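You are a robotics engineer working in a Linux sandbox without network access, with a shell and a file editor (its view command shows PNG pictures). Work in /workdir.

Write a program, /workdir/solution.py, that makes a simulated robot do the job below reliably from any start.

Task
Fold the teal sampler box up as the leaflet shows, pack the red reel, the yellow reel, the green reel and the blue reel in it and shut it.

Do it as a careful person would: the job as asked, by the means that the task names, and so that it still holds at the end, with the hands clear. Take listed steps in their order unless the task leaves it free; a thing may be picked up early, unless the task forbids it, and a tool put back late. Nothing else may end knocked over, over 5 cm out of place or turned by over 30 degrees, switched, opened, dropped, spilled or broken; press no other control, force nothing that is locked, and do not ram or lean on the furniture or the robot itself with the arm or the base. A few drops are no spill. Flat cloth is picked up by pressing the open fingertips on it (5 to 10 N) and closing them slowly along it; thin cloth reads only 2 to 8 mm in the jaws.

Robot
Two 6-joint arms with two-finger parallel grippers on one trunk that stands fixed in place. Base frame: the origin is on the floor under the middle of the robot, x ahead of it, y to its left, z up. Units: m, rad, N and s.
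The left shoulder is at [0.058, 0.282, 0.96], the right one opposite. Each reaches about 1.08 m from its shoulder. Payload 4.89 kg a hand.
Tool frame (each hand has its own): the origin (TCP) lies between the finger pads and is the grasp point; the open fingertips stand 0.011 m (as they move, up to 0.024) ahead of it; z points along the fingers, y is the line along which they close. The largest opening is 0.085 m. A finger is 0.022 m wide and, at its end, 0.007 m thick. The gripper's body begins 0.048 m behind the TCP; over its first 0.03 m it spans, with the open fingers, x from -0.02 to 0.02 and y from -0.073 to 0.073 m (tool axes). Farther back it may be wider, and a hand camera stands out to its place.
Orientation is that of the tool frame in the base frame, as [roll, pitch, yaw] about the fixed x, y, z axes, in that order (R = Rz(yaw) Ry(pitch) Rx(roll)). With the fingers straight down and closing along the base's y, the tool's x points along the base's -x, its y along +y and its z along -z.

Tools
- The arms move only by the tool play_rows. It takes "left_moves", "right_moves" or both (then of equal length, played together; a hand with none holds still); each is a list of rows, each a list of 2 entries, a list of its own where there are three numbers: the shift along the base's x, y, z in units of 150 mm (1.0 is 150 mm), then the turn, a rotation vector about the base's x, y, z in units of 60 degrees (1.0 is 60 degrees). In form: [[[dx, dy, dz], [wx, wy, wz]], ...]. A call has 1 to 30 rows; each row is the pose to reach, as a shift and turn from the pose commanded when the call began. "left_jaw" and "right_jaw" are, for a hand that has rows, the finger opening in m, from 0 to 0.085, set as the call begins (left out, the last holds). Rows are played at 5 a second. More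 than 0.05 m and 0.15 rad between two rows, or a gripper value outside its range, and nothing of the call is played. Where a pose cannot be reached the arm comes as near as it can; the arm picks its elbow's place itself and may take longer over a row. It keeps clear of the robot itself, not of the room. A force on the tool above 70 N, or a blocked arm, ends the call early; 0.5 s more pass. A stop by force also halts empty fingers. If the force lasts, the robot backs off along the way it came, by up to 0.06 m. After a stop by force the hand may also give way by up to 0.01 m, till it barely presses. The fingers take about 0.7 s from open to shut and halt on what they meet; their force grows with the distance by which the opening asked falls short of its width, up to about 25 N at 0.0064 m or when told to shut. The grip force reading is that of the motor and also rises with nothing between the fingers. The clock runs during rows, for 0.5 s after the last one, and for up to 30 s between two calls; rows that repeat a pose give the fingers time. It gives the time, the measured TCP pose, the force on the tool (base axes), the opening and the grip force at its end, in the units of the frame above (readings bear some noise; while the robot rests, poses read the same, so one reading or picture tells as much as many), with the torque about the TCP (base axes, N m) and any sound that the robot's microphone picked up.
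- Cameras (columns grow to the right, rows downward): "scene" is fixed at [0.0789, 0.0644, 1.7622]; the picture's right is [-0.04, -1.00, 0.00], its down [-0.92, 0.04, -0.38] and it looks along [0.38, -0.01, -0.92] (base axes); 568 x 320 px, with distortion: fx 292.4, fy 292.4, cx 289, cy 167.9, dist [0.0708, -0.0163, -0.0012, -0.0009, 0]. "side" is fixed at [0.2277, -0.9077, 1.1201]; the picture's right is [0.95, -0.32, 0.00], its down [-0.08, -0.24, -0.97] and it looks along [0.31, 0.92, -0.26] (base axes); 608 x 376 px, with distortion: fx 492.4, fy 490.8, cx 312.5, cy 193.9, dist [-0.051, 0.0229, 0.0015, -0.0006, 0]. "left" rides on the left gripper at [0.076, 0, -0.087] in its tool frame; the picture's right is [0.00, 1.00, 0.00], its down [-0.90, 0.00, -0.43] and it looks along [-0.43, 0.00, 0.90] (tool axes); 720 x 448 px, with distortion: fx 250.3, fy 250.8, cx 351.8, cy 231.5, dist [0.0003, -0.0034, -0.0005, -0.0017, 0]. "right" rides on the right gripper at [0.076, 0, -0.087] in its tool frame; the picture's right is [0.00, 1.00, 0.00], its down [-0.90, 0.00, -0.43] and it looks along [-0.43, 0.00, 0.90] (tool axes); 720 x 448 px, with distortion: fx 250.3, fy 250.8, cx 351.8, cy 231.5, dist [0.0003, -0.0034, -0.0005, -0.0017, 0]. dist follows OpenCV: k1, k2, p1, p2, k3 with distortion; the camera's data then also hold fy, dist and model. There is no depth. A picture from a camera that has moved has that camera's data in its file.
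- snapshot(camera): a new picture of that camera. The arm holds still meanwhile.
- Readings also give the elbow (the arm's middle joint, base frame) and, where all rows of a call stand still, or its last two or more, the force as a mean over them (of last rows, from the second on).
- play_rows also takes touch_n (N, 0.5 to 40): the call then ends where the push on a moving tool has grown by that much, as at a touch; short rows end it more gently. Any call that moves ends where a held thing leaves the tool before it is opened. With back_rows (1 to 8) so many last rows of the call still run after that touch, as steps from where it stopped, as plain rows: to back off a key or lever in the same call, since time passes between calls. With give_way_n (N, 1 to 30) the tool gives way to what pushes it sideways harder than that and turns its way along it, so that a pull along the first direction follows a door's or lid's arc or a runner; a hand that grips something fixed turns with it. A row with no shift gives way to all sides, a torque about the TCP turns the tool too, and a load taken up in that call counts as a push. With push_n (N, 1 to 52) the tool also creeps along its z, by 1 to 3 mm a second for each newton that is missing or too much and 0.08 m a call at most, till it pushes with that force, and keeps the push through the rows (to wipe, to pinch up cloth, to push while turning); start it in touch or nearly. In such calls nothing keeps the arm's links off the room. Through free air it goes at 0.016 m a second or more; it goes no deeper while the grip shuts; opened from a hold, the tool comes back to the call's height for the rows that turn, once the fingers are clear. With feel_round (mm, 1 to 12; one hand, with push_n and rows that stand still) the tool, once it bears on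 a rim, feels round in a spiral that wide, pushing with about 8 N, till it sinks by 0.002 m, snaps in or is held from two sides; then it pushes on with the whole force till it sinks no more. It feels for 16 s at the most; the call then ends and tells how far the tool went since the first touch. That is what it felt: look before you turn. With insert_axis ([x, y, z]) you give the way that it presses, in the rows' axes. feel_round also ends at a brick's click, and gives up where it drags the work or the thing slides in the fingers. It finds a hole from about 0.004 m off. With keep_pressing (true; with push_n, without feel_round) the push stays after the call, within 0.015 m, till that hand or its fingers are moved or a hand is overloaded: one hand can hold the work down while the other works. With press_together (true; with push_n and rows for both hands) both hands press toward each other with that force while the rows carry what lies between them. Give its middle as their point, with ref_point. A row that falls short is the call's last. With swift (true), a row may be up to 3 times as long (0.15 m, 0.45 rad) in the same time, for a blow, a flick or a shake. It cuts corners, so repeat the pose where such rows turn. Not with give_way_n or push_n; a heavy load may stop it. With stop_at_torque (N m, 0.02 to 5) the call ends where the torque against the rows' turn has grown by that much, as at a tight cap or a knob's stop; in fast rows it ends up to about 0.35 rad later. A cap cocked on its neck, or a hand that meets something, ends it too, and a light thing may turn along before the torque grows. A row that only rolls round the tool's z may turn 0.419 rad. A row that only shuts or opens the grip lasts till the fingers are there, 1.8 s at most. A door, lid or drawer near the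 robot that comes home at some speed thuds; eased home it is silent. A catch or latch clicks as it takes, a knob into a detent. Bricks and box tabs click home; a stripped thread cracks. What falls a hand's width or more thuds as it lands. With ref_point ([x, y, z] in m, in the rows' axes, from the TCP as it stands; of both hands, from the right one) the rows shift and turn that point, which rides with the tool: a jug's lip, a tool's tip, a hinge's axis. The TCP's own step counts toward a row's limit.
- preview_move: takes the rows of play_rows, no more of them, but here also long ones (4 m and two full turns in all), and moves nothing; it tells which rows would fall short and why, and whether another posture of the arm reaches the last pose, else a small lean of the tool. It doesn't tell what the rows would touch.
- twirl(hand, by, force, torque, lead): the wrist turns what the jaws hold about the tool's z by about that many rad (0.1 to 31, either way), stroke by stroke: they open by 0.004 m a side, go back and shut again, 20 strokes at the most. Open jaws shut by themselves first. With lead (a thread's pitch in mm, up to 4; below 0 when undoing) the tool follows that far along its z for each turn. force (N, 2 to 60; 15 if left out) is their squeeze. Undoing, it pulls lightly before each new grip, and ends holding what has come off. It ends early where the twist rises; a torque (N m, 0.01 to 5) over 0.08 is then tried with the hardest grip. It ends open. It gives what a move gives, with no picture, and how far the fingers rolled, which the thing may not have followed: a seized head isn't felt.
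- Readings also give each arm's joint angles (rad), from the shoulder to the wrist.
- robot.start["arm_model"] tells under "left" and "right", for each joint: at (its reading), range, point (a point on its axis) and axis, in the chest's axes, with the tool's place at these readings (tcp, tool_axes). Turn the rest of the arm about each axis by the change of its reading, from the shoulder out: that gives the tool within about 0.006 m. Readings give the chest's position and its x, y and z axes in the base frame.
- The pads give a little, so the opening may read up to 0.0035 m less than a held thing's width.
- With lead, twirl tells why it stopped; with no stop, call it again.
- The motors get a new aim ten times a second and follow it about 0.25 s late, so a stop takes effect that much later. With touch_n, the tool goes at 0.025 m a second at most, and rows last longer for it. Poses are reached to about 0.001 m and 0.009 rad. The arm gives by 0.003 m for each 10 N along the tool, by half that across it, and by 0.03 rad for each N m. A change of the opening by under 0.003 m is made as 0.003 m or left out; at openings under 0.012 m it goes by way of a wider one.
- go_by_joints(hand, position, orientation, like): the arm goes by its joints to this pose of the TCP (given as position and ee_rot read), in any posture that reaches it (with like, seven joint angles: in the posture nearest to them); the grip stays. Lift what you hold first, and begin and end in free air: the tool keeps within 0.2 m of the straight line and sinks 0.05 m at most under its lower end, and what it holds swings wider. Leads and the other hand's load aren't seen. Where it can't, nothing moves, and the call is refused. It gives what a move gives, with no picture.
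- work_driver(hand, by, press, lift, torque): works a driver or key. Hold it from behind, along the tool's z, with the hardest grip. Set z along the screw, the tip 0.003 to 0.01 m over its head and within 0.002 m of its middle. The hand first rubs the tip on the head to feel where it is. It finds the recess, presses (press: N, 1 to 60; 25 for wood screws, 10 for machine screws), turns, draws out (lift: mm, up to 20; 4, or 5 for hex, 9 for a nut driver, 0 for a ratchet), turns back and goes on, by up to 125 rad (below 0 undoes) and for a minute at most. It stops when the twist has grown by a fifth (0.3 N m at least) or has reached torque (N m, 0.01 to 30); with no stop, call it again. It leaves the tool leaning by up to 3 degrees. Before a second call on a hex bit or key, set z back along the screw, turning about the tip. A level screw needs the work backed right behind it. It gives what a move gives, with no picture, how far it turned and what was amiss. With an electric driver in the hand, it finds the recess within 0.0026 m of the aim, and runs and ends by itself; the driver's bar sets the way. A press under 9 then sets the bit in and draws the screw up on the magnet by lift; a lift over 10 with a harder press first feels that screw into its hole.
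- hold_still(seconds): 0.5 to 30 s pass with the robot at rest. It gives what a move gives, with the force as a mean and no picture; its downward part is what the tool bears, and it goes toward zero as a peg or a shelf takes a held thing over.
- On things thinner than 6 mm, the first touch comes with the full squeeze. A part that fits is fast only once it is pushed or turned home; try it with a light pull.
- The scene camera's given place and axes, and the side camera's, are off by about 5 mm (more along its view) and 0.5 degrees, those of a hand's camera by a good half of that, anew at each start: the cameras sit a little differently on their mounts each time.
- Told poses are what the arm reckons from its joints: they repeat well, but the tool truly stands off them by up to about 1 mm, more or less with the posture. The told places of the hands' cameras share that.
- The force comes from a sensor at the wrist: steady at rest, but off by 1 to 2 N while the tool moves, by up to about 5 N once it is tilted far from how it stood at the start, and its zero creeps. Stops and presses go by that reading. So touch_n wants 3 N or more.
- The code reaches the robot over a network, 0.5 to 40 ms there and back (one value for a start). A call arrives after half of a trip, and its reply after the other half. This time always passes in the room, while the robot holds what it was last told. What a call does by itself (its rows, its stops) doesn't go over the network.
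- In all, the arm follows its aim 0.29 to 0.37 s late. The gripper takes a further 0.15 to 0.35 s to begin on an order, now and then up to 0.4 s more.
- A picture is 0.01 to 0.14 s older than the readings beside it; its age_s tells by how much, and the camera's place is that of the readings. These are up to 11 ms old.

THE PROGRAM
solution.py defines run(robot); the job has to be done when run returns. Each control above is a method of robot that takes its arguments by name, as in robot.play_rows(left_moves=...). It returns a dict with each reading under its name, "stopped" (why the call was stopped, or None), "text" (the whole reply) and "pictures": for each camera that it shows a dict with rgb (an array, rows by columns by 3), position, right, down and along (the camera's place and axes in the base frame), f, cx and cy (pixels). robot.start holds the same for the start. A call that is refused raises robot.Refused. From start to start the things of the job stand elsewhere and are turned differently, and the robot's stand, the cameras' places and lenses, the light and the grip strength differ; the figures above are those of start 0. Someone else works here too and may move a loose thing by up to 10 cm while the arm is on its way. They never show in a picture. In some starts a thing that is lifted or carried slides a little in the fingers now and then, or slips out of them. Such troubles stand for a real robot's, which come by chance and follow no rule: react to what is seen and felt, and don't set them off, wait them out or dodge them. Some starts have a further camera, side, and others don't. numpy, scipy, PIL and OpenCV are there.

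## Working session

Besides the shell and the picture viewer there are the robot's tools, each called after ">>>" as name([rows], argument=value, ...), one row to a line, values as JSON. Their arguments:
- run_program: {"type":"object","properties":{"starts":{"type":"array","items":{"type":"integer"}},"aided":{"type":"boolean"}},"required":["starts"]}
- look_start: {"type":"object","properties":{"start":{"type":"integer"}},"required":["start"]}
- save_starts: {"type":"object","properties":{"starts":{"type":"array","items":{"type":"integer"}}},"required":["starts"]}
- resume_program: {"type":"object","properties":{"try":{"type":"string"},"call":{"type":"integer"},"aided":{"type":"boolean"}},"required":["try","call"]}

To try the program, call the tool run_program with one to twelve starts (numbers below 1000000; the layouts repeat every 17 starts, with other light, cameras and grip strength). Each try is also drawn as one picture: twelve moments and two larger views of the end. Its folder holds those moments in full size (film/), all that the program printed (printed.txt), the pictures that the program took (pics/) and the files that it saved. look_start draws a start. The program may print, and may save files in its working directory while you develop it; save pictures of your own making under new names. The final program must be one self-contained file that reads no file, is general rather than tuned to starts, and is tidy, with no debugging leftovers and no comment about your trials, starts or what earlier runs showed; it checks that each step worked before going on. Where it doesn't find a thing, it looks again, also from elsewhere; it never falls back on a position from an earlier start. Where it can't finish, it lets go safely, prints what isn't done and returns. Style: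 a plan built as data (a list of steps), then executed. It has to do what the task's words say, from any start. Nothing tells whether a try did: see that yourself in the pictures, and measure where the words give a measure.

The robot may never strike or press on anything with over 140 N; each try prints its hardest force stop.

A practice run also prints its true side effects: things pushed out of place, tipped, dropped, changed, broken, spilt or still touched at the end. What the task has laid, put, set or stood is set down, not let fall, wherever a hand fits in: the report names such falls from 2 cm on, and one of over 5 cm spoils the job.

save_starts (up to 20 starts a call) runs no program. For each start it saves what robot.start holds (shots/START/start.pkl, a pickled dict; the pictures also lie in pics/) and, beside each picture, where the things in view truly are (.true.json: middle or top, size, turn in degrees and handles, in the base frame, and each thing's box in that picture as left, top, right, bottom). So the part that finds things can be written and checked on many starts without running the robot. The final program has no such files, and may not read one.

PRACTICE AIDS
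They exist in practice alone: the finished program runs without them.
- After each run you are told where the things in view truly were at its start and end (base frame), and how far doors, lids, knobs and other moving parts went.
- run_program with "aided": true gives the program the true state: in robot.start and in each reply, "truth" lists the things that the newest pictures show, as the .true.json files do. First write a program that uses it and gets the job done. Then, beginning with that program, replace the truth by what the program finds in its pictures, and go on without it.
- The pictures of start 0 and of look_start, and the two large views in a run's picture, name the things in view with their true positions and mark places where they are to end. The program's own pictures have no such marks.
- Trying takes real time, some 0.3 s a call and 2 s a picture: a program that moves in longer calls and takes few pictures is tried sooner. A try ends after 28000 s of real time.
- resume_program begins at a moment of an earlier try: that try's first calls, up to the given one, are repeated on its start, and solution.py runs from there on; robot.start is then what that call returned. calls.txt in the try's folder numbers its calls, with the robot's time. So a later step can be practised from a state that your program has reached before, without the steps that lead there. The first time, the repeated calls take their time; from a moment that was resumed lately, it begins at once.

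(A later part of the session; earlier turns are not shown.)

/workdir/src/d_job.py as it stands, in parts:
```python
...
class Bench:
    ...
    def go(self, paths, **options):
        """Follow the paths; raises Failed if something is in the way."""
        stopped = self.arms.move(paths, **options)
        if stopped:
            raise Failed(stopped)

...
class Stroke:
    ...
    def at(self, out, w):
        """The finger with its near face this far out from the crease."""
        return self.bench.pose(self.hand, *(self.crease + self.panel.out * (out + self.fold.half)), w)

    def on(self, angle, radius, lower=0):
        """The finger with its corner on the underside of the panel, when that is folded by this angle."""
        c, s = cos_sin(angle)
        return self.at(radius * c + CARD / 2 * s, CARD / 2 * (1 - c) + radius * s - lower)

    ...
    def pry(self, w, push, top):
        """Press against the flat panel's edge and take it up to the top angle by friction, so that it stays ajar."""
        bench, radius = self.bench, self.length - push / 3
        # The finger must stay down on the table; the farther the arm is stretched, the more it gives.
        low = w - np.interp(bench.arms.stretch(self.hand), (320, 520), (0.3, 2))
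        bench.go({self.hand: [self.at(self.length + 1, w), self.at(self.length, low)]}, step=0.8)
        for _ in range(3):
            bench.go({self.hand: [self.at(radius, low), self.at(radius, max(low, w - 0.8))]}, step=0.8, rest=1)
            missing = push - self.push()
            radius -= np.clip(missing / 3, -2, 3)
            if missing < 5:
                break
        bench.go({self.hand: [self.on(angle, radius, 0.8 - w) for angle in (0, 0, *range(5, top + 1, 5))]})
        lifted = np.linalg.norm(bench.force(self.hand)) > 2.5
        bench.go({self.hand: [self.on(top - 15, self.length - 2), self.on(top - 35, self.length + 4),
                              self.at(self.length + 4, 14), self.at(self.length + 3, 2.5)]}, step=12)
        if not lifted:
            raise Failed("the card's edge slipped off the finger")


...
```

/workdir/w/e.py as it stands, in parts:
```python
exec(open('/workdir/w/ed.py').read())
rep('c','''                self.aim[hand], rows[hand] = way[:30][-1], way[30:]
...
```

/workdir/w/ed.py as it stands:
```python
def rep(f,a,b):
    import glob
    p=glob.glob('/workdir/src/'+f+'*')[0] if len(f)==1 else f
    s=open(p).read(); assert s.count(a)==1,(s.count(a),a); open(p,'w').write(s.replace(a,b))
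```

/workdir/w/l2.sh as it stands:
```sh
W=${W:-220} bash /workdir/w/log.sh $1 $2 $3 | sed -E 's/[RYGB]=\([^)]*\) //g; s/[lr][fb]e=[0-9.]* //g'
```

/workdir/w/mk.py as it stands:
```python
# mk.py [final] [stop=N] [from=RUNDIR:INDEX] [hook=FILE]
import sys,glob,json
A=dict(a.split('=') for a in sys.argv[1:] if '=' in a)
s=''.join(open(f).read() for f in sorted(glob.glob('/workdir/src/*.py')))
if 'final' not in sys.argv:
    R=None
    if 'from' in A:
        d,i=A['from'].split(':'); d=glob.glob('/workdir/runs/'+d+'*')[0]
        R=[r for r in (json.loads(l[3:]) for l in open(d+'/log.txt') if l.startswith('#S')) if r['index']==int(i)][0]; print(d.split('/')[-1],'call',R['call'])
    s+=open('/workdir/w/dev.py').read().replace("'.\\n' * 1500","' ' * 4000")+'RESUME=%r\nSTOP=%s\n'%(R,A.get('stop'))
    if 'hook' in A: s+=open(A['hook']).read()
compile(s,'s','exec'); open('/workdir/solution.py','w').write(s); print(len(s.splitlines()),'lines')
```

```bash
cd /workdir && ls runs | tail -25; ls runs/041_start24; cat w/log.sh; cat w/dev.py
```

```text
038_start2
038_start3
038_start4
038_start5
038_start6
038_start8
039_start11
039_start16
039_start4
039_start6
039_start7
039_start8
039_start9
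040_start4
041_start114
041_start127
041_start152
041_start160
041_start183
041_start24
041_start34
041_start55
041_start72
041_start99
042_start99
calls.txt
film
film.png
log.txt
pics
printed.txt
solution.py
#!/bin/bash
# log.sh RUNPREFIX [from] [to]
awk -v a=${2:-0} -v b=${3:-99} '/^== /{k=$2} k>=a && k<=b && !/^#/' /workdir/runs/$1/log.txt | sed -E 's/  +/ /g; s/\[ /[/g; s/ \]/]/g; s/\. / /g; s/\.\]/]/g; s/stopped in row//; s/: the force on the to.*//' | cut -c1-${W:-190}


# ======== dev hooks
import sys, json
np.set_printoptions(precision=1, suppress=True, linewidth=200)
import builtins
def print(*a, out=False):
    with open('log.txt', 'a') as f: builtins.print(*a, file=f)
    if out: builtins.print(*a)
class Spy:
    def __init__(s, robot, n):
        s.r, s.n, s.start, s.Refused, s.T, s.old, s.t = robot, n, robot.start, robot.Refused, {}, {}, 0
        s.take(robot.start)
    def take(s, r):
        t = r.get('truth') or []
        s.t = r.get('time_s', s.t)
        for x in (t['things'] if isinstance(t, dict) else t):
            n = x['name']
            if n == 'teal sampler box' or n.endswith('reel'): s.T['box' if 'box' in n else n[0].upper()] = tuple(round(c*1000) for c in x['centre']) + ((round(x['yaw']),) if 'box' in n else ()) + (x['tilt'],)
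            elif n.startswith('teal') and 'now' in x: s.T[''.join(w[0] for w in n.split()[3:])] = x['now']
    def news(s):
        o = {k: v for k, v in sorted(s.T.items()) if np.max(np.abs(np.subtract(v, s.old.get(k, 0)))) > (1.1 if isinstance(v, tuple) else 0.9)}
        s.old.update(o); return ' '.join('%s=%s' % (k, str(v).replace(' ', '')) for k, v in o.items())
    def __getattr__(s, name):
        def call(**k):
            r = getattr(s.r, name)(**k); s.n += 1; s.take(r); return r
        return call
def wrap(owner, name, say):
    f = owner[name] if isinstance(owner, dict) else getattr(owner, name)
    def g(*a, **k):
        r = f(*a, **k); say(r, *a, **k); return r
    owner.__setitem__(name, g) if isinstance(owner, dict) else setattr(owner, name, g)
def state(b):
    return dict(pose=b.box.pose.tolist(), table=b.box.table, angles=b.box.angles, mounts={h: m.tolist() for h, m in b.mounts.items()},
                borders=[(w.tolist(), d) for w, d in b.borders], reels={c: list(p) for c, p in b.reels.items()},
                packed={c: list(p) for c, p in b.packed.items()}, latched=bool(b.latched), jaw=b.arms.jaw)
def restore(b, S):
    b.box = Box(*S['pose'], S['table']); b.box.angles = dict(S['angles']); b.mounts.update({h: np.array(m) for h, m in S['mounts'].items()})
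    b.borders = [(np.array(w), d) for w, d in S['borders']]; b.reels = {c: np.array(p) for c, p in S['reels'].items()}
    b.packed = {c: np.array(p) for c, p in S['packed'].items()}; b.latched = S['latched']; b.arms.jaw = dict(S['jaw'])
def run(robot):
    robot = Spy(robot, RESUME['call'] if RESUME else 0)
    if RESUME: robot.start = robot.hold_still(seconds=0.5)
    b = Bench(robot); G = globals()
    SPH = np.array([(0,0,14,10),(0,0,-5,13),(0,18,-28,15),(0,-18,-28,15),(0,42,-62,21),(0,-42,-62,21),(0,42,-88,21),(0,-42,-88,21),(0,0,-105,40),(0,0,-140,42),(0,0,-180,45),(0,0,-220,48),(0,0,-270,52),(82,0,-98,28),(55,0,-115,18)], float)
    near = [99]
    def rowed(rows, arms, *a):
        for i in range(len(list(rows.values())[0])):
            P = [rows[h][i] if h in rows else arms.aim[h] for h in HANDS]
            A, B = [p + t.apply(SPH[:, :3]) for p, t in P]
            near[0] = min(near[0], (np.linalg.norm(A[:, None] - B, axis=2) - SPH[:, 3] - SPH[:, 3:]).min())
    wrap(Arms, 'rows', rowed)
    def moved(r, arms, paths, **k):
        f = sys._getframe(2)
        while f.f_code.co_name in ('go', 'g'): f = f.f_back
        hd = [l for l in arms.reading['text'].splitlines() if l.startswith('heard') or 'short' in l]
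        print(' ', robot.n, '%s:%d' % (f.f_code.co_name, f.f_lineno), *['%s%s F%s%s' % (h[0], b.tip(h), b.force(h), ' o%.1f' % arms.opening(h) if arms.opening(h) > 1 else '') for h in paths if b.box], robot.news(), (r or '')[:50], *[x[:150] for x in hd], 'NEAR%.0f' % near[0] if near[0] < 20 else ''); near[0] = 99
    wrap(Arms, 'move', moved)
    def fitted(r, box, views, names, *a, **k):
        T = robot.T.get('box'); e = (box.from_base(T[:3])[:2], '%.1f' % ((box.pose[2] - T[3] - 90 + 180) % 360 - 180)) if T else ()
        print('   fit', robot.n, *r, box.pose, '%.1f' % box.table, 'true at', *e)
    last = []
    def anyfit(r, box, views, names, *a, **k):
        if k: fitted(r, box, views, names)
        else: last.append(r)
    wrap(G, 'fit_box', anyfit)
    wrap(Bench, 'locate', lambda r, *a: (fitted(max(last, key=sum), b.box, 0, 0), last.clear()))
    wrap(G, 'best_angles', lambda r, box, v, name, c: (print('   angle', r), print('#A', json.dumps([robot.n, name[0], robot.T, state(b)]))))
    wrap(G, 'lid_angle', lambda r, *a: print('   lid %.1f %.2f' % r, robot.news()))
    wrap(G, 'search_box', lambda r, *a: print('   search %.2f' % r[0], r[1].pose, r[1].table))
    wrap(G, 'find_border', lambda r, *a: print('   border', r[0].round(2).tolist(), '%.0f' % r[1]))
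    wrap(Bench, 'spot_reels', lambda r, *a: print('   reels', len(b.tops), ''.join(c[0] for c in b.reels), robot.news()))
    wrap(G, 'fit_reel', lambda r, v, c, *a: print('   seek', c, '%.2f' % r[0], r[1], None if r[2] is None else r[2].round(2).tolist(), robot.T.get(c[0].upper())))
    wrap(G, 'top_near', lambda r, v, m, *a: print('   top', m, r))
    if RESUME: restore(b, RESUME); b.arms.settle()
    for index, step in list(enumerate(PLAN))[RESUME['index'] if RESUME else 0:STOP]:
        print('==', index, step.what, 'call', robot.n, 't', robot.t)
        if b.box: print('#S', json.dumps(dict(state(b), index=index, call=robot.n)))
        if 'HOOK' in G: HOOK(b, index)
        if carry_out(b, step):
            print('FAILED', index, step.what, robot.t, out=True); return
    print('DONE', robot.t, out=True)
```

```bash
cd /workdir && bash w/l2.sh 041_start24 6 6 | head -60
```

```text
== 6 fold the front wall up and lock it call 66 t 132.5
 67 set_down:815 r[12.5 -176.1 39.9] F[-0.1 -0 0.1] l[-41.4 25.9 40.5] F[0.8 0.3 -0.2] 
 68 touch:603 r[11.8 -176.6 0.1] F[-0.4 -0.3 1.4] l[-41.1 25.5 11.2] F[0.4 0.1 -0.3]  14 (right hand): the force on the t 
 69 hold_down:582 l[-41 25.5 5.5] F[-1.2 7.4 33.2] 
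 70 pry:828 r[12.7 -173.1 0.5] F[-2.1 -6.9 2.5] 
 71 pry:830 r[13.7 -171.5 1.4] F[1.6 -15.6 1.1] 
 72 pry:835 r[12.6 -139.7 35.9] F[0.3 -0.4 0.5] 
 73 pry:837 r[12.3 -174.6 2.5] F[-0.7 0.2 0.9] 
fold the front wall up and lock it: the card's edge slipped off the finger
 74 rise:614 l[-40.8 25.3 80] F[0.7 -0 -0.6] r[12.7 -173.9 79.3] F[0 0 -0.1] 
 75 hover:622 l[-84.8 -30.2 125.3] F[0.8 -0.3 -0.1] r[85.3 -29.2 124.9] F[-0.6 0 0.6] 
 fit 77 127 99 [523.7 -167.1 159.7] 745.0 true at [-0.5 -1.2] -0.3
 reels 4 rygb 
 angle {'front wall': 0, 'wall top': 0.0, 'inner wall': 0.0}
 78 set_down:815 r[12.6 -175 40.5] F[0.7 -0.4 -0.1] l[-41.4 25.1 40.8] F[-0.3 0.1 0.1] 
 79 touch:603 r[12.1 -175.5 0] F[0.4 0 0.9] l[-41.6 25 11.3] F[-0.4 0.5 0.4]  15 (right hand): the force on the t 
 80 hold_down:582 l[-41.5 25.1 5.5] F[-2 6.9 33.6] 
 81 pry:828 r[12.4 -173.3 0.2] F[1.6 -7 2.3] 
 82 pry:830 r[13 -171.4 1.3] F[2.9 -16.9 0.3] 
 83 pry:835 r[13.1 -142.6 41.5] F[5.7 -7.8 10.1] box=(524,-167,746,69,0) iw=61.1 wt=10.3 
 84 pry:837 r[12 -176.4 4.9] F[0.1 -6.6 3] iw=23.5 wt=0.3 
 85 roll_front:934 r[30.3 -29.2 39.5] F[-0.1 -0.1 2.9] fw=90.6 iw=96.3 ls=84.7 rs=84.0 wt=15.8 
 86 roll_front:938 r[30.2 -40.9 4.5] F[0.9 4.2 21] iw=121.4 ls=86.7 rs=86.6 wt=35.4 
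 87 rise:614 l[-41.9 25.6 70.4] F[-0.3 -0.1 -0.7] 
 88 fold_front:955 l[-34.7 -61.8 7.3] F[-0.1 -0.3 0.1] o42.4 
 89 grip:607 l[-35.7 -69.8 6.2] F[-1.2 -3.8 0] o9.1 wt=56.8 
 90 fold_front:965 r[29.9 -69.2 59.5] F[1.1 0.2 0.4] rs=87.6 wt=58.5 
 91 fold_front:966 r[30 -71.3 50.2] F[1.2 0.4 16.1] iw=120.1 ls=87.8 
 92 fold_front:969 l[-35 -69 6] F[0.2 2.1 -0.7] o9.7 r[30 -71.6 49.9] F[0.9 -0.6 17.7] iw=119.1 wt=60.3 
 93 fold_front:969 l[-35 -69.4 6.1] F[0.5 1.4 -0.8] o12.7 r[30 -71.9 49.8] F[1.2 0.2 22.6] iw=117.1 
 94 fold_front:969 l[-35.2 -69.4 6] F[0.4 2.2 -0.2] o9.7 r[29.8 -72.4 49.6] F[3.9 0.5 26.9] iw=118.2 wt=61.3 
 95 fold_front:969 l[-35.3 -69.2 6.2] F[0.1 1.3 -0.9] o11.6 r[29.8 -72.3 49.7] F[1.2 -0.6 27.3] iw=115.8 
 96 fold_front:969 l[-35.3 -69.4 6.3] F[0.6 1.6 -0.2] o9.7 r[29.7 -72.4 49.6] F[1.1 -0.4 29.4] iw=117.2 wt=62.4 
 97 fold_front:969 l[-35.3 -70 6.5] F[0.4 1.2 -0.9] o12.7 r[29.7 -72.8 49.5] F[1.5 -0 34.1] iw=114.8 
 98 grip:607 l[-35 -69.6 10.5] F[-0.3 0.9 -0.1] o30.0 iw=102.5 
 99 rise:614 l[-34.9 -69.8 69.7] F[0 0.1 -0.6] o29.6 r[30 -74 69.6] F[0.3 0.3 -0.2] box=(518,-155,746,60,0) fw=52.1 iw=72.1 wt=35.2 
fold the front wall up and lock it: the tabs didn't click home
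 100 rise:614 l[-34.8 -69.3 80.1] F[0.1 -0.1 -0] o29.6 r[30 -73.7 80.2] F[0.2 0.1 -0.4] 
 101 hover:622 l[-85.1 -29.9 124.6] F[-0.6 -0.3 0.2] r[85 -29.8 125.1] F[0.5 0.5 -0.1] 
 fit 103 0 49 [523.7 -167.1 159.7] 745.0 true at [-9.4 9.5] 9.7
 104 hover:622 l[-79.8 59.6 214.9] F[0.6 0.1 -0.1] r[79.4 1.1 215.1] F[-0.2 -0.3 -0.1] 
 search 0.75 [519.4 -150.9 150.7] 745.046365100865
 fit 106 96 91 [517.1 -153.8 149.8] 745.0 true at [0.6 -1.4] -0.2
 reels 5 rygb 
 angle {'front wall': 48, 'wall top': 37.333333333333336, 'inner wall': 74.66666666666667}
 107 set_down:815 r[11.7 -175.7 39.9] F[0.4 0.2 0.2] l[-41.8 25.4 40.2] F[0.1 0.5 0.4] 
 108 touch:603 r[11.8 -175.3 0.1] F[-0.2 0 0.6] l[-42.2 24.9 11.2] F[-0.3 0.7 0.6]  15 (right hand): the force on the t 
 109 hold_down:582 l[-41.9 24.9 5.4] F[-3.5 7.3 33.8] 
 110 roll_front:934 r[29.9 -32 38.2] F[-0 -0.3 0.6] 
fold the front wall up and lock it: the front wall hasn't come up
 111 rise:614 l[-41.4 24.3 100.6] F[-0.2 0.3 -0.9] r[30.2 -31.9 99.8] F[-0.1 -0.4 0.1] 
 FAILED 6 fold the front wall up and lock it 234.1
```

```bash
cd /workdir && python3 - <<'E'
exec(open('/workdir/w/ed.py').read())
rep('d', '''            bench.go({self.hand: [self.at(radius, low), self.at(radius, max(low, w - 0.8))]}, step=0.8, rest=1)
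''', '''            bench.go({self.hand: [self.at(radius, low)]}, step=0.8, rest=2)
''')
rep('d', '''        bench.go({self.hand: [self.on(angle, radius, 0.8 - w) for angle in (0, 0, *range(5, top + 1, 5))]})
''', '''        bench.go({self.hand: [self.on(angle, radius, np.interp(angle, (0, 20), (-min(low, w - 0.8), 0.8 - w)))
                              for angle in (0, 0, *range(5, top + 1, 5))]})
''')
rep('d', '''[self.at(self.length + 1, w), self.at(self.length, low)]''', '''[self.at(self.length + 3, low), self.at(self.length, low)]''')
E
grep -h "pry:" runs/041_start*/log.txt | cut -c1-140 | sed -E 's/  +/ /g' | head -90; python3 w/mk.py
```

```text
 31 pry:828 r[137.9 -0.7 -0.2] F[ 2.6 0.2 -0.4] 
 32 pry:830 r[137.6 -0.7 0.2] F[22.3 -0.1 1.1] 
 33 pry:835 r[119.1 -0.4 34.8] F[8. 0.4 2.7] rs=56.1 
 34 pry:837 r[140.6 -1.1 2.7] F[ 0.8 0.3 -0.1] rs=25.0 
 44 pry:828 l[-137.9 -0.6 0.4] F[-0.9 -0.2 2.5] 
 45 pry:830 l[-136.6 -0.5 0.7] F[-14.7 1.3 4.2] 
 46 pry:835 l[-118.1 -0.4 32.6] F[-6.3 0.2 3.4] ls=55.6 
 47 pry:837 l[-140.4 -0.7 3.1] F[0.5 0.1 0.4] ls=24.9 
 85 pry:828 r[ 11.6 -172.2 0.2] F[-0.1 0.4 0.3] 
 86 pry:830 r[ 12.1 -170.1 0.2] F[ 1.1 -11.1 1.4] 
 87 pry:835 r[ 12.6 -142.7 39.2] F[ 5. -10.4 14.8] iw=60.7 wt=6.6 
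 88 pry:837 r[ 11.8 -175.5 3.1] F[ 0. 0. -0.] iw=27.3 wt=1.9 
 106 pry:828 r[124.8 196.2 -4.1] F[2.5 0.3 1.6] 
 107 pry:830 r[124.7 196.2 -3.9] F[17.7 1. -0.1] 
 108 pry:835 r[109. 196.3 24.3] F[ 6.8 -0. 2.7] rlw=56.6 
 109 pry:837 r[127.5 195.8 3.4] F[-0.2 -0. 0.4] lbe=86.5 rlw=25.6 
 119 pry:828 l[-125.4 195.4 0.5] F[-1.7 -0.2 3.7] 
 120 pry:830 l[-125.1 195.2 0.6] F[-15.1 -0.5 3.5] 
 121 pry:835 l[-110.1 195.5 27.2] F[-8.1 1.2 4. ] llw=55.3 
 122 pry:837 l[-127.6 194.5 2.8] F[ 0.5 0.5 -0.1] llw=25.1 
 132 pry:828 r[ 7.9 291.9 -0.1] F[-1.5 4.4 2.5] 
 133 pry:830 r[ 8.3 290.8 1.2] F[-0. 14.2 0.1] lf=2.0 
 134 pry:835 r[ 8.6 277.5 27.5] F[-0.5 11.1 5.1] lf=49.1 
 135 pry:837 r[ 8.2 295.4 3.9] F[-0.1 5.6 2.4] lf=13.0 
 26 pry:828 r[137.7 14.5 0.2] F[0.5 0.7 2.3] 
 27 pry:830 r[137.2 14.8 0.4] F[19.3 1. 3.2] 
 28 pry:835 r[118.8 14.3 34.4] F[6.9 1. 3.9] rs=55.7 
 29 pry:837 r[140.2 14. 2.4] F[-0.6 0.9 0.7] rs=24.9 
 39 pry:828 l[-137.9 -0.3 0.7] F[-2.2 1.6 1.8] 
 40 pry:830 l[-137.8 -0.3 0.7] F[-17. -1.5 5.6] 
 41 pry:835 l[-120. -0.2 36.8] F[-14.2 -1.2 12.2] ls=53.3 
 42 pry:837 l[-140.4 -1. 2.7] F[0.4 0.1 0.1] ls=24.9 
 80 pry:828 r[ 11.4 -171.7 0.2] F[0.5 0.8 2.7] 
 81 pry:830 r[ 11.5 -170.2 0.1] F[-0.4 -8.2 1.6] 
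 82 pry:830 r[ 12. -169.4 0.1] F[ 0.4 -13.7 2.9] 
 83 pry:835 r[ 12.5 -142.6 39. ] F[ 5. -12.1 17.2] box=(403,-108,746,-85,0) iw=62.6 wt=3.8 
 84 pry:837 r[ 11.8 -175.3 2.5] F[-0.1 0.3 -0.5] iw=28.3 wt=0.8 
 112 pry:828 r[125. 195.5 -0.3] F[0.9 0.3 3.2] 
 113 pry:830 r[125. 195.4 -0.1] F[15.6 -0.8 1.7] 
 114 pry:835 r[112.3 195.7 28.6] F[15.5 -2.4 10.3] rlw=50.1 
 115 pry:837 r[127.8 195.2 2.7] F[0.5 0.1 0. ] rlw=22.1 
 125 pry:828 l[-125.3 195.9 0.5] F[-4.3 -0.8 5.1] 
 126 pry:830 l[-125.2 196.1 0.6] F[-20. -1.5 4.5] 
 127 pry:835 l[-110.9 195.9 30.4] F[-11.9 -2. 9.4] llw=53.0 
 128 pry:837 l[-127.5 195.6 3.2] F[ 0.9 -0. -0.2] llw=23.6 
 138 pry:828 r[ 8. 292.3 -0.2] F[1.2 3.7 3. ] 
 139 pry:830 r[ 8.4 290.7 1.1] F[ 0.3 14.9 0.4] lf=2.2 
 140 pry:835 r[ 8.7 277.6 28.2] F[ 2.4 10.3 5.6] lf=51.0 
 141 pry:837 r[ 8.5 296.2 4.4] F[0.2 3.8 2. ] lf=15.3 
 21 pry:828 r[137.8 -0.6 0.2] F[0.1 1.4 1.7] 
 22 pry:830 r[137.2 -0.8 0.4] F[14.1 0.7 3. ] 
 23 pry:835 r[120. -0.6 36.3] F[13.7 -1.5 11.2] rs=52.5 
 24 pry:837 r[140.7 -1.2 2.3] F[-1. 0.7 -0. ] rs=22.8 
 34 pry:828 l[-138.2 -0.9 0.2] F[-0.6 1.1 1.6] 
 35 pry:830 l[-137.4 -1.2 0.2] F[-14.8 -0. 4.6] 
 36 pry:835 l[-118.5 -0.3 32.7] F[-7. 0.6 3.9] ls=55.8 
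 37 pry:837 l[-141. -0.9 2.3] F[0.7 0.5 0.3] ls=24.6 
 75 pry:828 r[ 11.4 -172.4 0.3] F[0.4 0.1 0.2] 
 76 pry:830 r[ 12.2 -170.7 0.4] F[ -0.5 -10. 2.1] 
 77 pry:830 r[ 12.4 -169.7 0.3] F[ 0.7 -13.6 3.1] 
 78 pry:835 r[ 12.8 -142.6 39. ] F[ 5.1 -10.6 17.1] iw=63.3 wt=4.1 
 79 pry:837 r[ 11.8 -175.4 2.7] F[-0.1 0.2 0.2] iw=28.5 wt=0.9 
 107 pry:828 r[125.2 195.8 0.3] F[ 1.4 -1.4 2.6] 
 108 pry:830 r[124.6 196.1 0.3] F[13.2 -0.7 1.2] 
 109 pry:835 r[111.8 196.3 28.7] F[14. -1.9 9.9] rlw=50.2 
 110 pry:837 r[127.1 195.5 3.1] F[-0.3 -0.4 0.4] rlw=21.8 
 120 pry:828 l[-125. 183.1 0.1] F[-1.5 0.1 3.5] 
 121 pry:830 l[-124.8 183.2 0.3] F[-17.4 -2.1 3.7] 
 122 pry:835 l[-109.6 184.2 27.3] F[-7.9 0.1 4.6] llw=55.8 
 123 pry:837 l[-127.5 182.8 2.9] F[ 0.5 0.5 -0.1] llw=25.0 
 133 pry:828 r[-17.2 292.2 0.2] F[-2. 2.6 2.6] 
 134 pry:830 r[-16.6 290.3 1.7] F[-0.7 14.6 -0.3] box=(430,-93,747,-81,0) lf=2.5 
 135 pry:835 r[-16.4 277.3 28.1] F[ 0.5 10.1 5.7] lf=50.1 
 136 pry:837 r[-17.1 295.4 4.2] F[-0.5 5.8 2.8] lf=15.3 
 16 pry:828 r[137.9 0.2 0.2] F[0.7 0.1 1.4] 
 17 pry:830 r[136.6 0.7 0.3] F[13.8 -0.2 3.2] 
 18 pry:835 r[120.7 0.6 34.9] F[16.3 2.1 12.2] ls=50.2 
 19 pry:837 r[140.7 0.6 3.1] F[-0.7 -0. -0. ] ls=21.8 
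 29 pry:828 l[-137.9 0.5 0.7] F[-1.3 -0.9 3. ] 
 30 pry:830 l[-137.7 0.5 0.7] F[-15.1 -0.2 2.5] 
 31 pry:835 l[-120.4 0.2 35.3] F[-10.4 -0.3 7.1] rs=53.5 
 32 pry:837 l[-140.5 0.8 2.9] F[ 0.5 -0.2 0.2] rs=23.6 
 70 pry:828 r[ 12.5 -172.6 0.5] F[-0.6 -5.2 2.4] 
 71 pry:830 r[ 12.8 -171.4 1.1] F[ 0.4 -13.3 0.2] 
 72 pry:835 r[ 13.3 -142.9 41.6] F[ 2.9 -7.6 10.1] iw=58.8 rfe=80.8 wt=11.7 
 73 pry:837 r[ 12.4 -177. 5.1] F[ 0.7 -6.4 2.7] iw=20.6 wt=0.5 
 93 pry:828 r[125.2 196.5 0.3] F[-0.1 -0.5 0.1] 
 94 pry:830 r[124.1 196.6 0.4] F[15. -1.8 5. ] 
 95 pry:835 r[112.4 196.7 27.8] F[19.3 -0.9 13.7] llw=48.0 
 96 pry:837 r[128.3 197.1 2.7] F[-0.4 -0.2 0.4] llw=20.8 
1370 lines
```

>>> run_program(starts=[24,55,201,212,215,216,204,222,240,258,211,208], aided=true)

```text
start 24: the program ran to its end; ended at 418 s after 206 calls; force stops 0; side effects: none; picture: runs/043_start24/film.png
truly, at the start (base frame, m): teal sampler box middle [0.526, -0.167, 0.746], turned 70.0 degrees; red reel middle [0.286, 0.053, 0.761], turned -97.0 degrees; teal sampler box inside top [0.524, -0.166, 0.748], turned 70.0 degrees; yellow reel middle [0.355, 0.058, 0.761], turned -86.0 degrees; green reel middle [0.456, 0.023, 0.761], turned -82.0 degrees; blue reel middle [0.546, 0.002, 0.761], turned 173.0 degrees; light switch rocker middle [0.886, -0.25, 1.143], turned to 7.0 degrees (shut -7.0, open 7.0); teal sampler box inner wall middle [0.663, -0.217, 0.746], turned to 0.0 degrees (shut 90.0, open 0.0); teal sampler box left front ear middle [0.581, -0.298, 0.746], turned to -0.0 degrees (shut 90.0, open 0.0); teal sampler box wall top middle [0.639, -0.208, 0.746], turned to -0.0 degrees (shut 90.0, open 0.0); teal sampler box front wall middle [0.615, -0.199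, 0.746], turned to -0.0 degrees (shut 90.0, open 0.0); sampler box leaflet middle [0.804, -0.08, 0.884], turned -90.0 degrees; corner post middle [0.57, 0.185, 0.768], turned -90.0 degrees; corner post middle [0.57, 0.235, 0.768], turned -90.0 degrees; teal sampler box left side middle [0.49, -0.265, 0.746], turned to 0.0 degrees (shut 90.0, open 0.0); teal sampler box right front ear middle [0.652, -0.102, 0.746], turned to -0.0 degrees (shut 90.0, open 0.0)
truly, at the end (base frame, m): teal sampler box middle [0.524, -0.167, 0.746], turned 68.0 degrees; red reel middle [0.533, -0.205, 0.764], turned 17.0 degrees; teal sampler box inside top [0.522, -0.167, 0.748], turned 68.0 degrees; yellow reel middle [0.482, -0.185, 0.764], turned -62.0 degrees; green reel middle [0.557, -0.145, 0.764], turned 55.0 degrees; blue reel middle [0.507, -0.124, 0.764], turned -140.0 degrees; teal sampler box wall top middle [0.588, -0.192, 0.792], turned to 80.2 degrees (shut 90.0, open 0.0); teal sampler box right lid wing middle [0.548, -0.095, 0.775], turned to 94.2 degrees (shut 90.0, open 0.0); teal sampler box left front ear middle [0.568, -0.242, 0.769], turned to 89.6 degrees (shut 90.0, open 0.0); teal sampler box right side middle [0.554, -0.091, 0.769], turned to 89.1 degrees (shut 90.0, open 0.0); teal sampler box left lid wing middle [0.492, -0.236, 0.775], turned to 94.9 degrees (shut 90.0, open 0.0); teal sampler box lid flap middle [0.58, -0.189, 0.774], turned to 87.0 degrees (shut 90.0, open 0.0); teal sampler box left side middle [0.494, -0.243, 0.769], turned to 89.1 degrees (shut 90.0, open 0.0); teal sampler box inner wall middle [0.584, -0.191, 0.77], turned to 98.8 degrees (shut 90.0, open 0.0); teal sampler box front wall middle [0.591, -0.194, 0.769], turned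 to 89.4 degrees (shut 90.0, open 0.0); teal sampler box lid middle [0.517, -0.165, 0.792], turned to 92.4 degrees (shut 90.0, open 0.0)
truly, parts that move: light switch rocker turns from -7 (shut) to 7 (open) degrees: 7 at the start, 7 to 7 on the way, 7 at the end; teal sampler box inner wall turns from 90 (shut) to 0 (open) degrees: 0 at the start, 0 to 122 on the way, 98.8 at the end; teal sampler box left front ear turns from 90 (shut) to 0 (open) degrees: -0 at the start, -51 to 156.6 on the way, 89.6 at the end; teal sampler box wall top turns from 90 (shut) to 0 (open) degrees: -0 at the start, -0 to 80.4 on the way, 80.2 at the end; teal sampler box front wall turns from 90 (shut) to 0 (open) degrees: -0 at the start, -0.2 to 90.6 on the way, 89.4 at the end; teal sampler box left side turns from 90 (shut) to 0 (open) degrees: 0 at the start, 0 to 152.3 on the way, 89.1 at the end; teal sampler box right front ear turns from 90 (shut) to 0 (open) degrees: -0 at the start, -37.6 to 159.1 on the way, 89.6 at the end; teal sampler box right back ear turns from 90 (shut) to 0 (open) degrees: 0 at the start, -37.6 to 166.5 on the way, 89.4 at the end
DONE 418.2

start 55: the program ran to its end; ended at 428 s after 222 calls; force stops 0; side effects: none; picture: runs/043_start55/film.png
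truly, at the start (base frame, m): teal sampler box middle [0.381, -0.18, 0.746], turned -101.0 degrees; red reel middle [0.276, 0.024, 0.761], turned 145.0 degrees; teal sampler box inside top [0.383, -0.181, 0.748], turned -101.0 degrees; yellow reel middle [0.361, 0.027, 0.761], turned -65.0 degrees; green reel middle [0.44, 0.063, 0.761], turned -92.0 degrees; blue reel middle [0.533, 0.056, 0.761], turned -36.0 degrees; show tray leaflet middle [0.803, 0.375, 0.884], turned -90.0 degrees; side rail middle [0.668, 0.26, 0.753], turned -90.0 degrees; light switch rocker middle [0.886, -0.25, 1.143], turned to 7.0 degrees (shut -7.0, open 7.0); side rail middle [0.62, 0.26, 0.753], turned -90.0 degrees; corner post middle [0.57, 0.235, 0.768], turned -90.0 degrees; corner post middle [0.57, 0.285, 0.768], turned -90.0 degrees; corner post middle [0.57, 0.185, 0.768], turned -90.0 degrees; corner post middle [0.57, 0.335, 0.768], turned -90.0 degrees; end board middle [0.515, 0.11, 0.765], turned 0.0 degrees; teal sampler box lid flap middle [0.644, -0.233, 0.746], turned to 0.0 degrees (shut 90.0, open 0.0)
truly, at the end (base frame, m): teal sampler box middle [0.398, -0.162, 0.746], turned -101.0 degrees; red reel middle [0.37, -0.191, 0.764], turned 180.0 degrees; teal sampler box inside top [0.4, -0.162, 0.748], turned -101.0 degrees; yellow reel middle [0.424, -0.201, 0.764], turned -31.0 degrees; green reel middle [0.382, -0.125, 0.764], turned -81.0 degrees; blue reel middle [0.437, -0.136, 0.764], turned -26.0 degrees; teal sampler box left lid wing middle [0.416, -0.088, 0.775], turned to 93.0 degrees (shut 90.0, open 0.0); teal sampler box right back ear middle [0.455, -0.23, 0.769], turned to 89.3 degrees (shut 90.0, open 0.0); teal sampler box left side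 middle [0.413, -0.081, 0.769], turned to 89.1 degrees (shut 90.0, open 0.0); teal sampler box right lid wing middle [0.388, -0.237, 0.775], turned to 93.9 degrees (shut 90.0, open 0.0); teal sampler box right side middle [0.383, -0.242, 0.769], turned to 89.2 degrees (shut 90.0, open 0.0); teal sampler box left back ear middle [0.476, -0.119, 0.769], turned to 89.3 degrees (shut 90.0, open 0.0); teal sampler box lid middle [0.405, -0.163, 0.792], turned to 92.3 degrees (shut 90.0, open 0.0); teal sampler box back wall middle [0.469, -0.175, 0.769], turned to 87.2 degrees (shut 90.0, open 0.0); teal sampler box left front ear middle [0.34, -0.097, 0.769], turned to 89.6 degrees (shut 90.0, open 0.0); teal sampler box wall top middle [0.331, -0.149, 0.792], turned to 88.3 degrees (shut 90.0, open 0.0)
truly, parts that move: light switch rocker turns from -7 (shut) to 7 (open) degrees: 7 at the start, 7 to 7 on the way, 7 at the end; teal sampler box lid flap turns from 90 (shut) to 0 (open) degrees: 0 at the start, 0 to 122.5 on the way, 87.1 at the end; teal sampler box right back ear turns from 90 (shut) to 0 (open) degrees: 0 at the start, -55.3 to 172 on the way, 89.3 at the end; teal sampler box left back ear turns from 90 (shut) to 0 (open) degrees: 0 at the start, -51.8 to 167.2 on the way, 89.3 at the end; teal sampler box left side turns from 90 (shut) to 0 (open) degrees: 0 at the start, 0 to 152.6 on the way, 89.1 at the end; teal sampler box right lid wing turns from 90 (shut) to 0 (open) degrees: 0 at the start, 0 to 169.9 on the way, 93.9 at the end; teal sampler box right side turns from 90 (shut) to 0 (open) degrees: -0 at the start, -0 to 153.6 on the way, 89.2 at the end; teal sampler box back wall turns from 90 (shut) to 0 (open) degrees: -0 at the start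, -0.7 to 90.5 on the way, 87.2 at the end
DONE 427.9

start 201: the program ran to its end; ended at 428 s after 220 calls; force stops 0; side effects: none; picture: runs/043_start201/film.png
truly, at the start (base frame, m): teal sampler box middle [0.426, -0.18, 0.746], turned -106.0 degrees; red reel middle [0.295, 0.013, 0.761], turned -83.0 degrees; teal sampler box inside top [0.427, -0.181, 0.748], turned -106.0 degrees; yellow reel middle [0.382, 0.003, 0.761], turned 134.0 degrees; green reel middle [0.614, -0.004, 0.761], turned -55.0 degrees; blue reel middle [0.461, 0.001, 0.761], turned -80.0 degrees; corner post middle [0.57, 0.185, 0.768], turned -90.0 degrees; corner post middle [0.57, 0.235, 0.768], turned -90.0 degrees; corner post middle [0.57, 0.135, 0.768], turned -90.0 degrees; side rail middle [0.62, 0.21, 0.753], turned -90.0 degrees; corner post middle [0.57, 0.285, 0.768], turned -90.0 degrees; side rail middle [0.668, 0.21, 0.753], turned -90.0 degrees; teal sampler box right lid wing middle [0.579, -0.321, 0.746], turned to 0.0 degrees (shut 90.0, open 0.0); end board middle [0.515, 0.06, 0.765], turned 0.0 degrees; teal sampler box right back ear middle [0.488, -0.306, 0.746], turned to 0.0 degrees (shut 90.0, open 0.0); light switch rocker middle [0.886, -0.3, 1.143], turned to 7.0 degrees (shut -7.0, open 7.0)
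truly, at the end (base frame, m): teal sampler box middle [0.399, -0.182, 0.746], turned -104.0 degrees; red reel middle [0.37, -0.209, 0.764], turned -59.0 degrees; teal sampler box inside top [0.401, -0.183, 0.748], turned -104.0 degrees; yellow reel middle [0.422, -0.222, 0.764], turned 165.0 degrees; green reel middle [0.385, -0.144, 0.764], turned -48.0 degrees; blue reel middle [0.439, -0.158, 0.764], turned -17.0 degrees; teal sampler box left lid wing middle [0.422, -0.11, 0.775], turned to 94.0 degrees (shut 90.0, open 0.0); teal sampler box right back ear middle [0.451, -0.254, 0.769], turned to 89.4 degrees (shut 90.0, open 0.0); teal sampler box left side middle [0.419, -0.103, 0.769], turned to 89.1 degrees (shut 90.0, open 0.0); teal sampler box right lid wing middle [0.384, -0.257, 0.775], turned to 93.7 degrees (shut 90.0, open 0.0); teal sampler box right side middle [0.379, -0.262, 0.769], turned to 89.1 degrees (shut 90.0, open 0.0); teal sampler box left back ear middle [0.479, -0.145, 0.769], turned to 89.4 degrees (shut 90.0, open 0.0); teal sampler box lid middle [0.406, -0.184, 0.792], turned to 92.3 degrees (shut 90.0, open 0.0); teal sampler box back wall middle [0.469, -0.2, 0.769], turned to 87.2 degrees (shut 90.0, open 0.0); teal sampler box left front ear middle [0.346, -0.114, 0.769], turned to 89.6 degrees (shut 90.0, open 0.0); teal sampler box wall top middle [0.333, -0.166, 0.792], turned to 79.9 degrees (shut 90.0, open 0.0)
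truly, parts that move: teal sampler box right lid wing turns from 90 (shut) to 0 (open) degrees: 0 at the start, 0 to 170.1 on the way, 93.7 at the end; teal sampler box right back ear turns from 90 (shut) to 0 (open) degrees: 0 at the start, -55.1 to 166.3 on the way, 89.4 at the end; light switch rocker turns from -7 (shut) to 7 (open) degrees: 7 at the start, 7 to 7 on the way, 7 at the end; teal sampler box left back ear turns from 90 (shut) to 0 (open) degrees: 0 at the start, -50 to 165.9 on the way, 89.4 at the end; teal sampler box left side turns from 90 (shut) to 0 (open) degrees: 0 at the start, 0 to 152.1 on the way, 89.1 at the end; teal sampler box back wall turns from 90 (shut) to 0 (open) degrees: -0 at the start, -0.6 to 90.6 on the way, 87.2 at the end; teal sampler box right side turns from 90 (shut) to 0 (open) degrees: 0 at the start, 0 to 153.5 on the way, 89.1 at the end; teal sampler box lid turns from 90 (shut) to 0 (open) degrees: 0 at the start, -4 to 92.3 on the way, 92.3 at the end
DONE 428.3

start 212: the program ran to its end; ended at 447 s after 225 calls; force stops 0; side effects: none; picture: runs/043_start212/film.png
truly, at the start (base frame, m): teal sampler box middle [0.368, -0.108, 0.746], turned -86.0 degrees; red reel middle [0.283, 0.112, 0.761], turned -91.0 degrees; teal sampler box inside top [0.37, -0.108, 0.748], turned -86.0 degrees; yellow reel middle [0.376, 0.09, 0.761], turned -69.0 degrees; green reel middle [0.596, 0.081, 0.761], turned 33.0 degrees; blue reel middle [0.503, 0.083, 0.761], turned -157.0 degrees; corner post middle [0.57, 0.235, 0.768], turned -90.0 degrees; corner post middle [0.57, 0.285, 0.768], turned -90.0 degrees; side rail middle [0.668, 0.31, 0.753], turned -90.0 degrees; side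 rail middle [0.62, 0.31, 0.753], turned -90.0 degrees; corner post middle [0.57, 0.335, 0.768], turned -90.0 degrees; light switch rocker middle [0.886, -0.2, 1.143], turned to 7.0 degrees (shut -7.0, open 7.0); show tray leaflet middle [0.804, 0.425, 0.884], turned -90.0 degrees; teal sampler box right lid wing middle [0.56, -0.189, 0.746], turned to 0.0 degrees (shut 90.0, open 0.0); corner post middle [0.57, 0.385, 0.768], turned -90.0 degrees; end board middle [0.515, 0.16, 0.765], turned 0.0 degrees
truly, at the end (base frame, m): teal sampler box middle [0.386, -0.112, 0.746], turned -83.0 degrees; red reel middle [0.367, -0.147, 0.764], turned -39.0 degrees; teal sampler box inside top [0.388, -0.111, 0.748], turned -83.0 degrees; yellow reel middle [0.423, -0.141, 0.764], turned -18.0 degrees; green reel middle [0.359, -0.082, 0.764], turned 61.0 degrees; blue reel middle [0.415, -0.074, 0.764], turned -129.0 degrees; teal sampler box right lid wing middle [0.399, -0.186, 0.775], turned to 94.8 degrees (shut 90.0, open 0.0); teal sampler box right side middle [0.396, -0.193, 0.769], turned to 89.1 degrees (shut 90.0, open 0.0); teal sampler box left back ear middle [0.447, -0.047, 0.769], turned to 89.5 degrees (shut 90.0, open 0.0); teal sampler box left lid wing middle [0.381, -0.036, 0.775], turned to 94.8 degrees (shut 90.0, open 0.0); teal sampler box right back ear middle [0.461, -0.159, 0.769], turned to 89.5 degrees (shut 90.0, open 0.0); teal sampler box left side middle [0.376, -0.03, 0.769], turned to 89.1 degrees (shut 90.0, open 0.0); teal sampler box lid middle [0.393, -0.111, 0.792], turned to 92.4 degrees (shut 90.0, open 0.0); teal sampler box back wall middle [0.458, -0.103, 0.769], turned to 87.2 degrees (shut 90.0, open 0.0); teal sampler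 box right front ear middle [0.324, -0.173, 0.769], turned to 89.6 degrees (shut 90.0, open 0.0); teal sampler box wall top middle [0.318, -0.12, 0.792], turned to 80.0 degrees (shut 90.0, open 0.0)
truly, parts that move: light switch rocker turns from -7 (shut) to 7 (open) degrees: 7 at the start, 7 to 7 on the way, 7 at the end; teal sampler box right lid wing turns from 90 (shut) to 0 (open) degrees: 0 at the start, 0 to 171 on the way, 94.8 at the end; teal sampler box left back ear turns from 90 (shut) to 0 (open) degrees: 0 at the start, -46.5 to 170.6 on the way, 89.5 at the end; teal sampler box right back ear turns from 90 (shut) to 0 (open) degrees: 0 at the start, -56.3 to 164.6 on the way, 89.5 at the end; teal sampler box right side turns from 90 (shut) to 0 (open) degrees: 0 at the start, 0 to 153.8 on the way, 89.1 at the end; teal sampler box left side turns from 90 (shut) to 0 (open) degrees: 0 at the start, 0 to 151.1 on the way, 89.1 at the end; teal sampler box left lid wing turns from 90 (shut) to 0 (open) degrees: 0 at the start, 0 to 170.7 on the way, 94.8 at the end; teal sampler box back wall turns from 90 (shut) to 0 (open) degrees: -0 at the start, -0.5 to 90.7 on the way, 87.2 at the end
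DONE 447.0

start 215: the program ran to its end; ended at 430 s after 214 calls; force stops 0; side effects: none; picture: runs/043_start215/film.png
truly, at the start (base frame, m): teal sampler box middle [0.457, -0.102, 0.746], turned -87.0 degrees; red reel middle [0.317, 0.085, 0.761], turned -84.0 degrees; teal sampler box inside top [0.459, -0.102, 0.748], turned -87.0 degrees; yellow reel middle [0.399, 0.051, 0.761], turned -68.0 degrees; green reel middle [0.523, 0.087, 0.761], turned -80.0 degrees; blue reel middle [0.605, 0.101, 0.761], turned 54.0 degrees; corner post middle [0.62, 0.285, 0.768], turned -90.0 degrees; corner post middle [0.62, 0.335, 0.768], turned -90.0 degrees; corner post middle [0.62, 0.235, 0.768], turned -90.0 degrees; side rail middle [0.67, 0.31, 0.753], turned -90.0 degrees; corner post middle [0.62, 0.385, 0.768], turned -90.0 degrees; teal sampler box right lid wing middle [0.647, -0.187, 0.746], turned to 0.0 degrees (shut 90.0, open 0.0); side rail middle [0.718, 0.31, 0.753], turned -90.0 degrees; light switch rocker middle [0.936, -0.2, 1.143], turned to 7.0 degrees (shut -7.0, open 7.0); show tray leaflet middle [0.854, 0.425, 0.884], turned -90.0 degrees; end board middle [0.565, 0.16, 0.765], turned 0.0 degrees
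truly, at the end (base frame, m): teal sampler box middle [0.442, -0.107, 0.746], turned -86.0 degrees; red reel middle [0.42, -0.141, 0.764], turned -35.0 degrees; teal sampler box inside top [0.443, -0.106, 0.748], turned -86.0 degrees; yellow reel middle [0.476, -0.137, 0.764], turned -20.0 degrees; green reel middle [0.416, -0.075, 0.764], turned -56.0 degrees; blue reel middle [0.472, -0.072, 0.764], turned 126.0 degrees; teal sampler box right lid wing middle [0.451, -0.182, 0.775], turned to 94.3 degrees (shut 90.0, open 0.0); teal sampler box left lid wing middle [0.441, -0.031, 0.775], turned to 94.5 degrees (shut 90.0, open 0.0); teal sampler box right side middle [0.447, -0.188, 0.769], turned to 89.1 degrees (shut 90.0, open 0.0); teal sampler box left back ear middle [0.506, -0.046, 0.769], turned to 89.5 degrees (shut 90.0, open 0.0); teal sampler box right back ear middle [0.514, -0.158, 0.769], turned to 89.5 degrees (shut 90.0, open 0.0); teal sampler box left side middle [0.436, -0.025, 0.769], turned to 89.1 degrees (shut 90.0, open 0.0); teal sampler box lid middle [0.449, -0.106, 0.792], turned to 92.6 degrees (shut 90.0, open 0.0); teal sampler box back wall middle [0.514, -0.102, 0.769], turned to 87.2 degrees (shut 90.0, open 0.0); teal sampler box right front ear middle [0.377, -0.164, 0.769], turned to 89.6 degrees (shut 90.0, open 0.0); teal sampler box wall top middle [0.373, -0.111, 0.792], turned to 80.5 degrees (shut 90.0, open 0.0)
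truly, parts that move: teal sampler box right lid wing turns from 90 (shut) to 0 (open) degrees: 0 at the start, 0 to 170 on the way, 94.3 at the end; light switch rocker turns from -7 (shut) to 7 (open) degrees: 7 at the start, 7 to 7 on the way, 7 at the end; teal sampler box left back ear turns from 90 (shut) to 0 (open) degrees: 0 at the start, -52.9 to 172 on the way, 89.5 at the end; teal sampler box right back ear turns from 90 (shut) to 0 (open) degrees: 0 at the start, -53 to 167 on the way, 89.5 at the end; teal sampler box right side turns from 90 (shut) to 0 (open) degrees: 0 at the start, 0 to 152.9 on the way, 89.1 at the end; teal sampler box left side turns from 90 (shut) to 0 (open) degrees: 0 at the start, 0 to 152.9 on the way, 89.1 at the end; teal sampler box left lid wing turns from 90 (shut) to 0 (open) degrees: 0 at the start, 0 to 170.2 on the way, 94.5 at the end; teal sampler box back wall turns from 90 (shut) to 0 (open) degrees: -0 at the start, -0.6 to 90.5 on the way, 87.2 at the end
DONE 430.4

start 216: the program ran to its end; ended at 436 s after 214 calls; force stops 0; side effects: none; picture: runs/043_start216/film.png
truly, at the start (base frame, m): teal sampler box middle [0.344, -0.108, 0.746], turned -102.0 degrees; red reel middle [0.245, 0.096, 0.761], turned 162.0 degrees; teal sampler box inside top [0.346, -0.108, 0.748], turned -102.0 degrees; yellow reel middle [0.359, 0.107, 0.761], turned 148.0 degrees; green reel middle [0.464, 0.103, 0.761], turned -115.0 degrees; blue reel middle [0.595, 0.073, 0.761], turned -103.0 degrees; teal sampler box lid flap middle [0.606, -0.164, 0.746], turned to 0.0 degrees (shut 90.0, open 0.0); teal sampler box right lid wing middle [0.506, -0.239, 0.746], turned to 0.0 degrees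 (shut 90.0, open 0.0); teal sampler box lid middle [0.523, -0.146, 0.746], turned to -0.0 degrees (shut 90.0, open 0.0); light switch rocker middle [0.886, -0.2, 1.143], turned to 7.0 degrees (shut -7.0, open 7.0); sampler box leaflet middle [0.804, -0.03, 0.884], turned -90.0 degrees; corner post middle [0.57, 0.235, 0.768], turned -90.0 degrees; teal sampler box right back ear middle [0.414, -0.229, 0.746], turned to 0.0 degrees (shut 90.0, open 0.0); corner post middle [0.57, 0.285, 0.768], turned -90.0 degrees; end board middle [0.515, 0.16, 0.765], turned 0.0 degrees; teal sampler box left lid wing middle [0.546, -0.055, 0.746], turned to 0.0 degrees (shut 90.0, open 0.0)
truly, at the end (base frame, m): teal sampler box middle [0.395, -0.112, 0.746], turned -103.0 degrees; red reel middle [0.363, -0.139, 0.764], turned -166.0 degrees; teal sampler box inside top [0.396, -0.112, 0.748], turned -103.0 degrees; yellow reel middle [0.418, -0.151, 0.764], turned 179.0 degrees; green reel middle [0.378, -0.075, 0.764], turned -107.0 degrees; blue reel middle [0.433, -0.086, 0.764], turned -95.0 degrees; teal sampler box left lid wing middle [0.415, -0.039, 0.775], turned to 94.3 degrees (shut 90.0, open 0.0); teal sampler box right back ear middle [0.449, -0.182, 0.769], turned to 89.5 degrees (shut 90.0, open 0.0); teal sampler box left side middle [0.412, -0.032, 0.769], turned to 89.1 degrees (shut 90.0, open 0.0); teal sampler box right lid wing middle [0.382, -0.187, 0.775], turned to 94.0 degrees (shut 90.0, open 0.0); teal sampler box right side middle [0.377, -0.192, 0.769], turned to 89.1 degrees (shut 90.0, open 0.0); teal sampler box left back ear middle [0.474, -0.072, 0.769], turned to 89.5 degrees (shut 90.0, open 0.0); teal sampler box lid middle [0.402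, -0.113, 0.792], turned to 92.6 degrees (shut 90.0, open 0.0); teal sampler box back wall middle [0.466, -0.128, 0.769], turned to 87.2 degrees (shut 90.0, open 0.0); teal sampler box left front ear middle [0.339, -0.045, 0.769], turned to 89.6 degrees (shut 90.0, open 0.0); teal sampler box wall top middle [0.328, -0.097, 0.792], turned to 79.8 degrees (shut 90.0, open 0.0)
truly, parts that move: teal sampler box lid flap turns from 90 (shut) to 0 (open) degrees: 0 at the start, 0 to 124.4 on the way, 86.9 at the end; teal sampler box right lid wing turns from 90 (shut) to 0 (open) degrees: 0 at the start, -0.1 to 171.2 on the way, 94 at the end; teal sampler box lid turns from 90 (shut) to 0 (open) degrees: -0 at the start, -3.2 to 92.6 on the way, 92.6 at the end; light switch rocker turns from -7 (shut) to 7 (open) degrees: 7 at the start, 7 to 7 on the way, 7 at the end; teal sampler box right back ear turns from 90 (shut) to 0 (open) degrees: 0 at the start, -55.4 to 166.7 on the way, 89.5 at the end; teal sampler box left lid wing turns from 90 (shut) to 0 (open) degrees: 0 at the start, 0 to 169.7 on the way, 94.3 at the end; teal sampler box left back ear turns from 90 (shut) to 0 (open) degrees: 0 at the start, -52.1 to 164.7 on the way, 89.5 at the end; teal sampler box left side turns from 90 (shut) to 0 (open) degrees: 0 at the start, 0 to 152.7 on the way, 89.1 at the end
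DONE 436.2

start 204: the program ran to its end; ended at 437 s after 222 calls; force stops 0; side effects: none; picture: runs/043_start204/film.png
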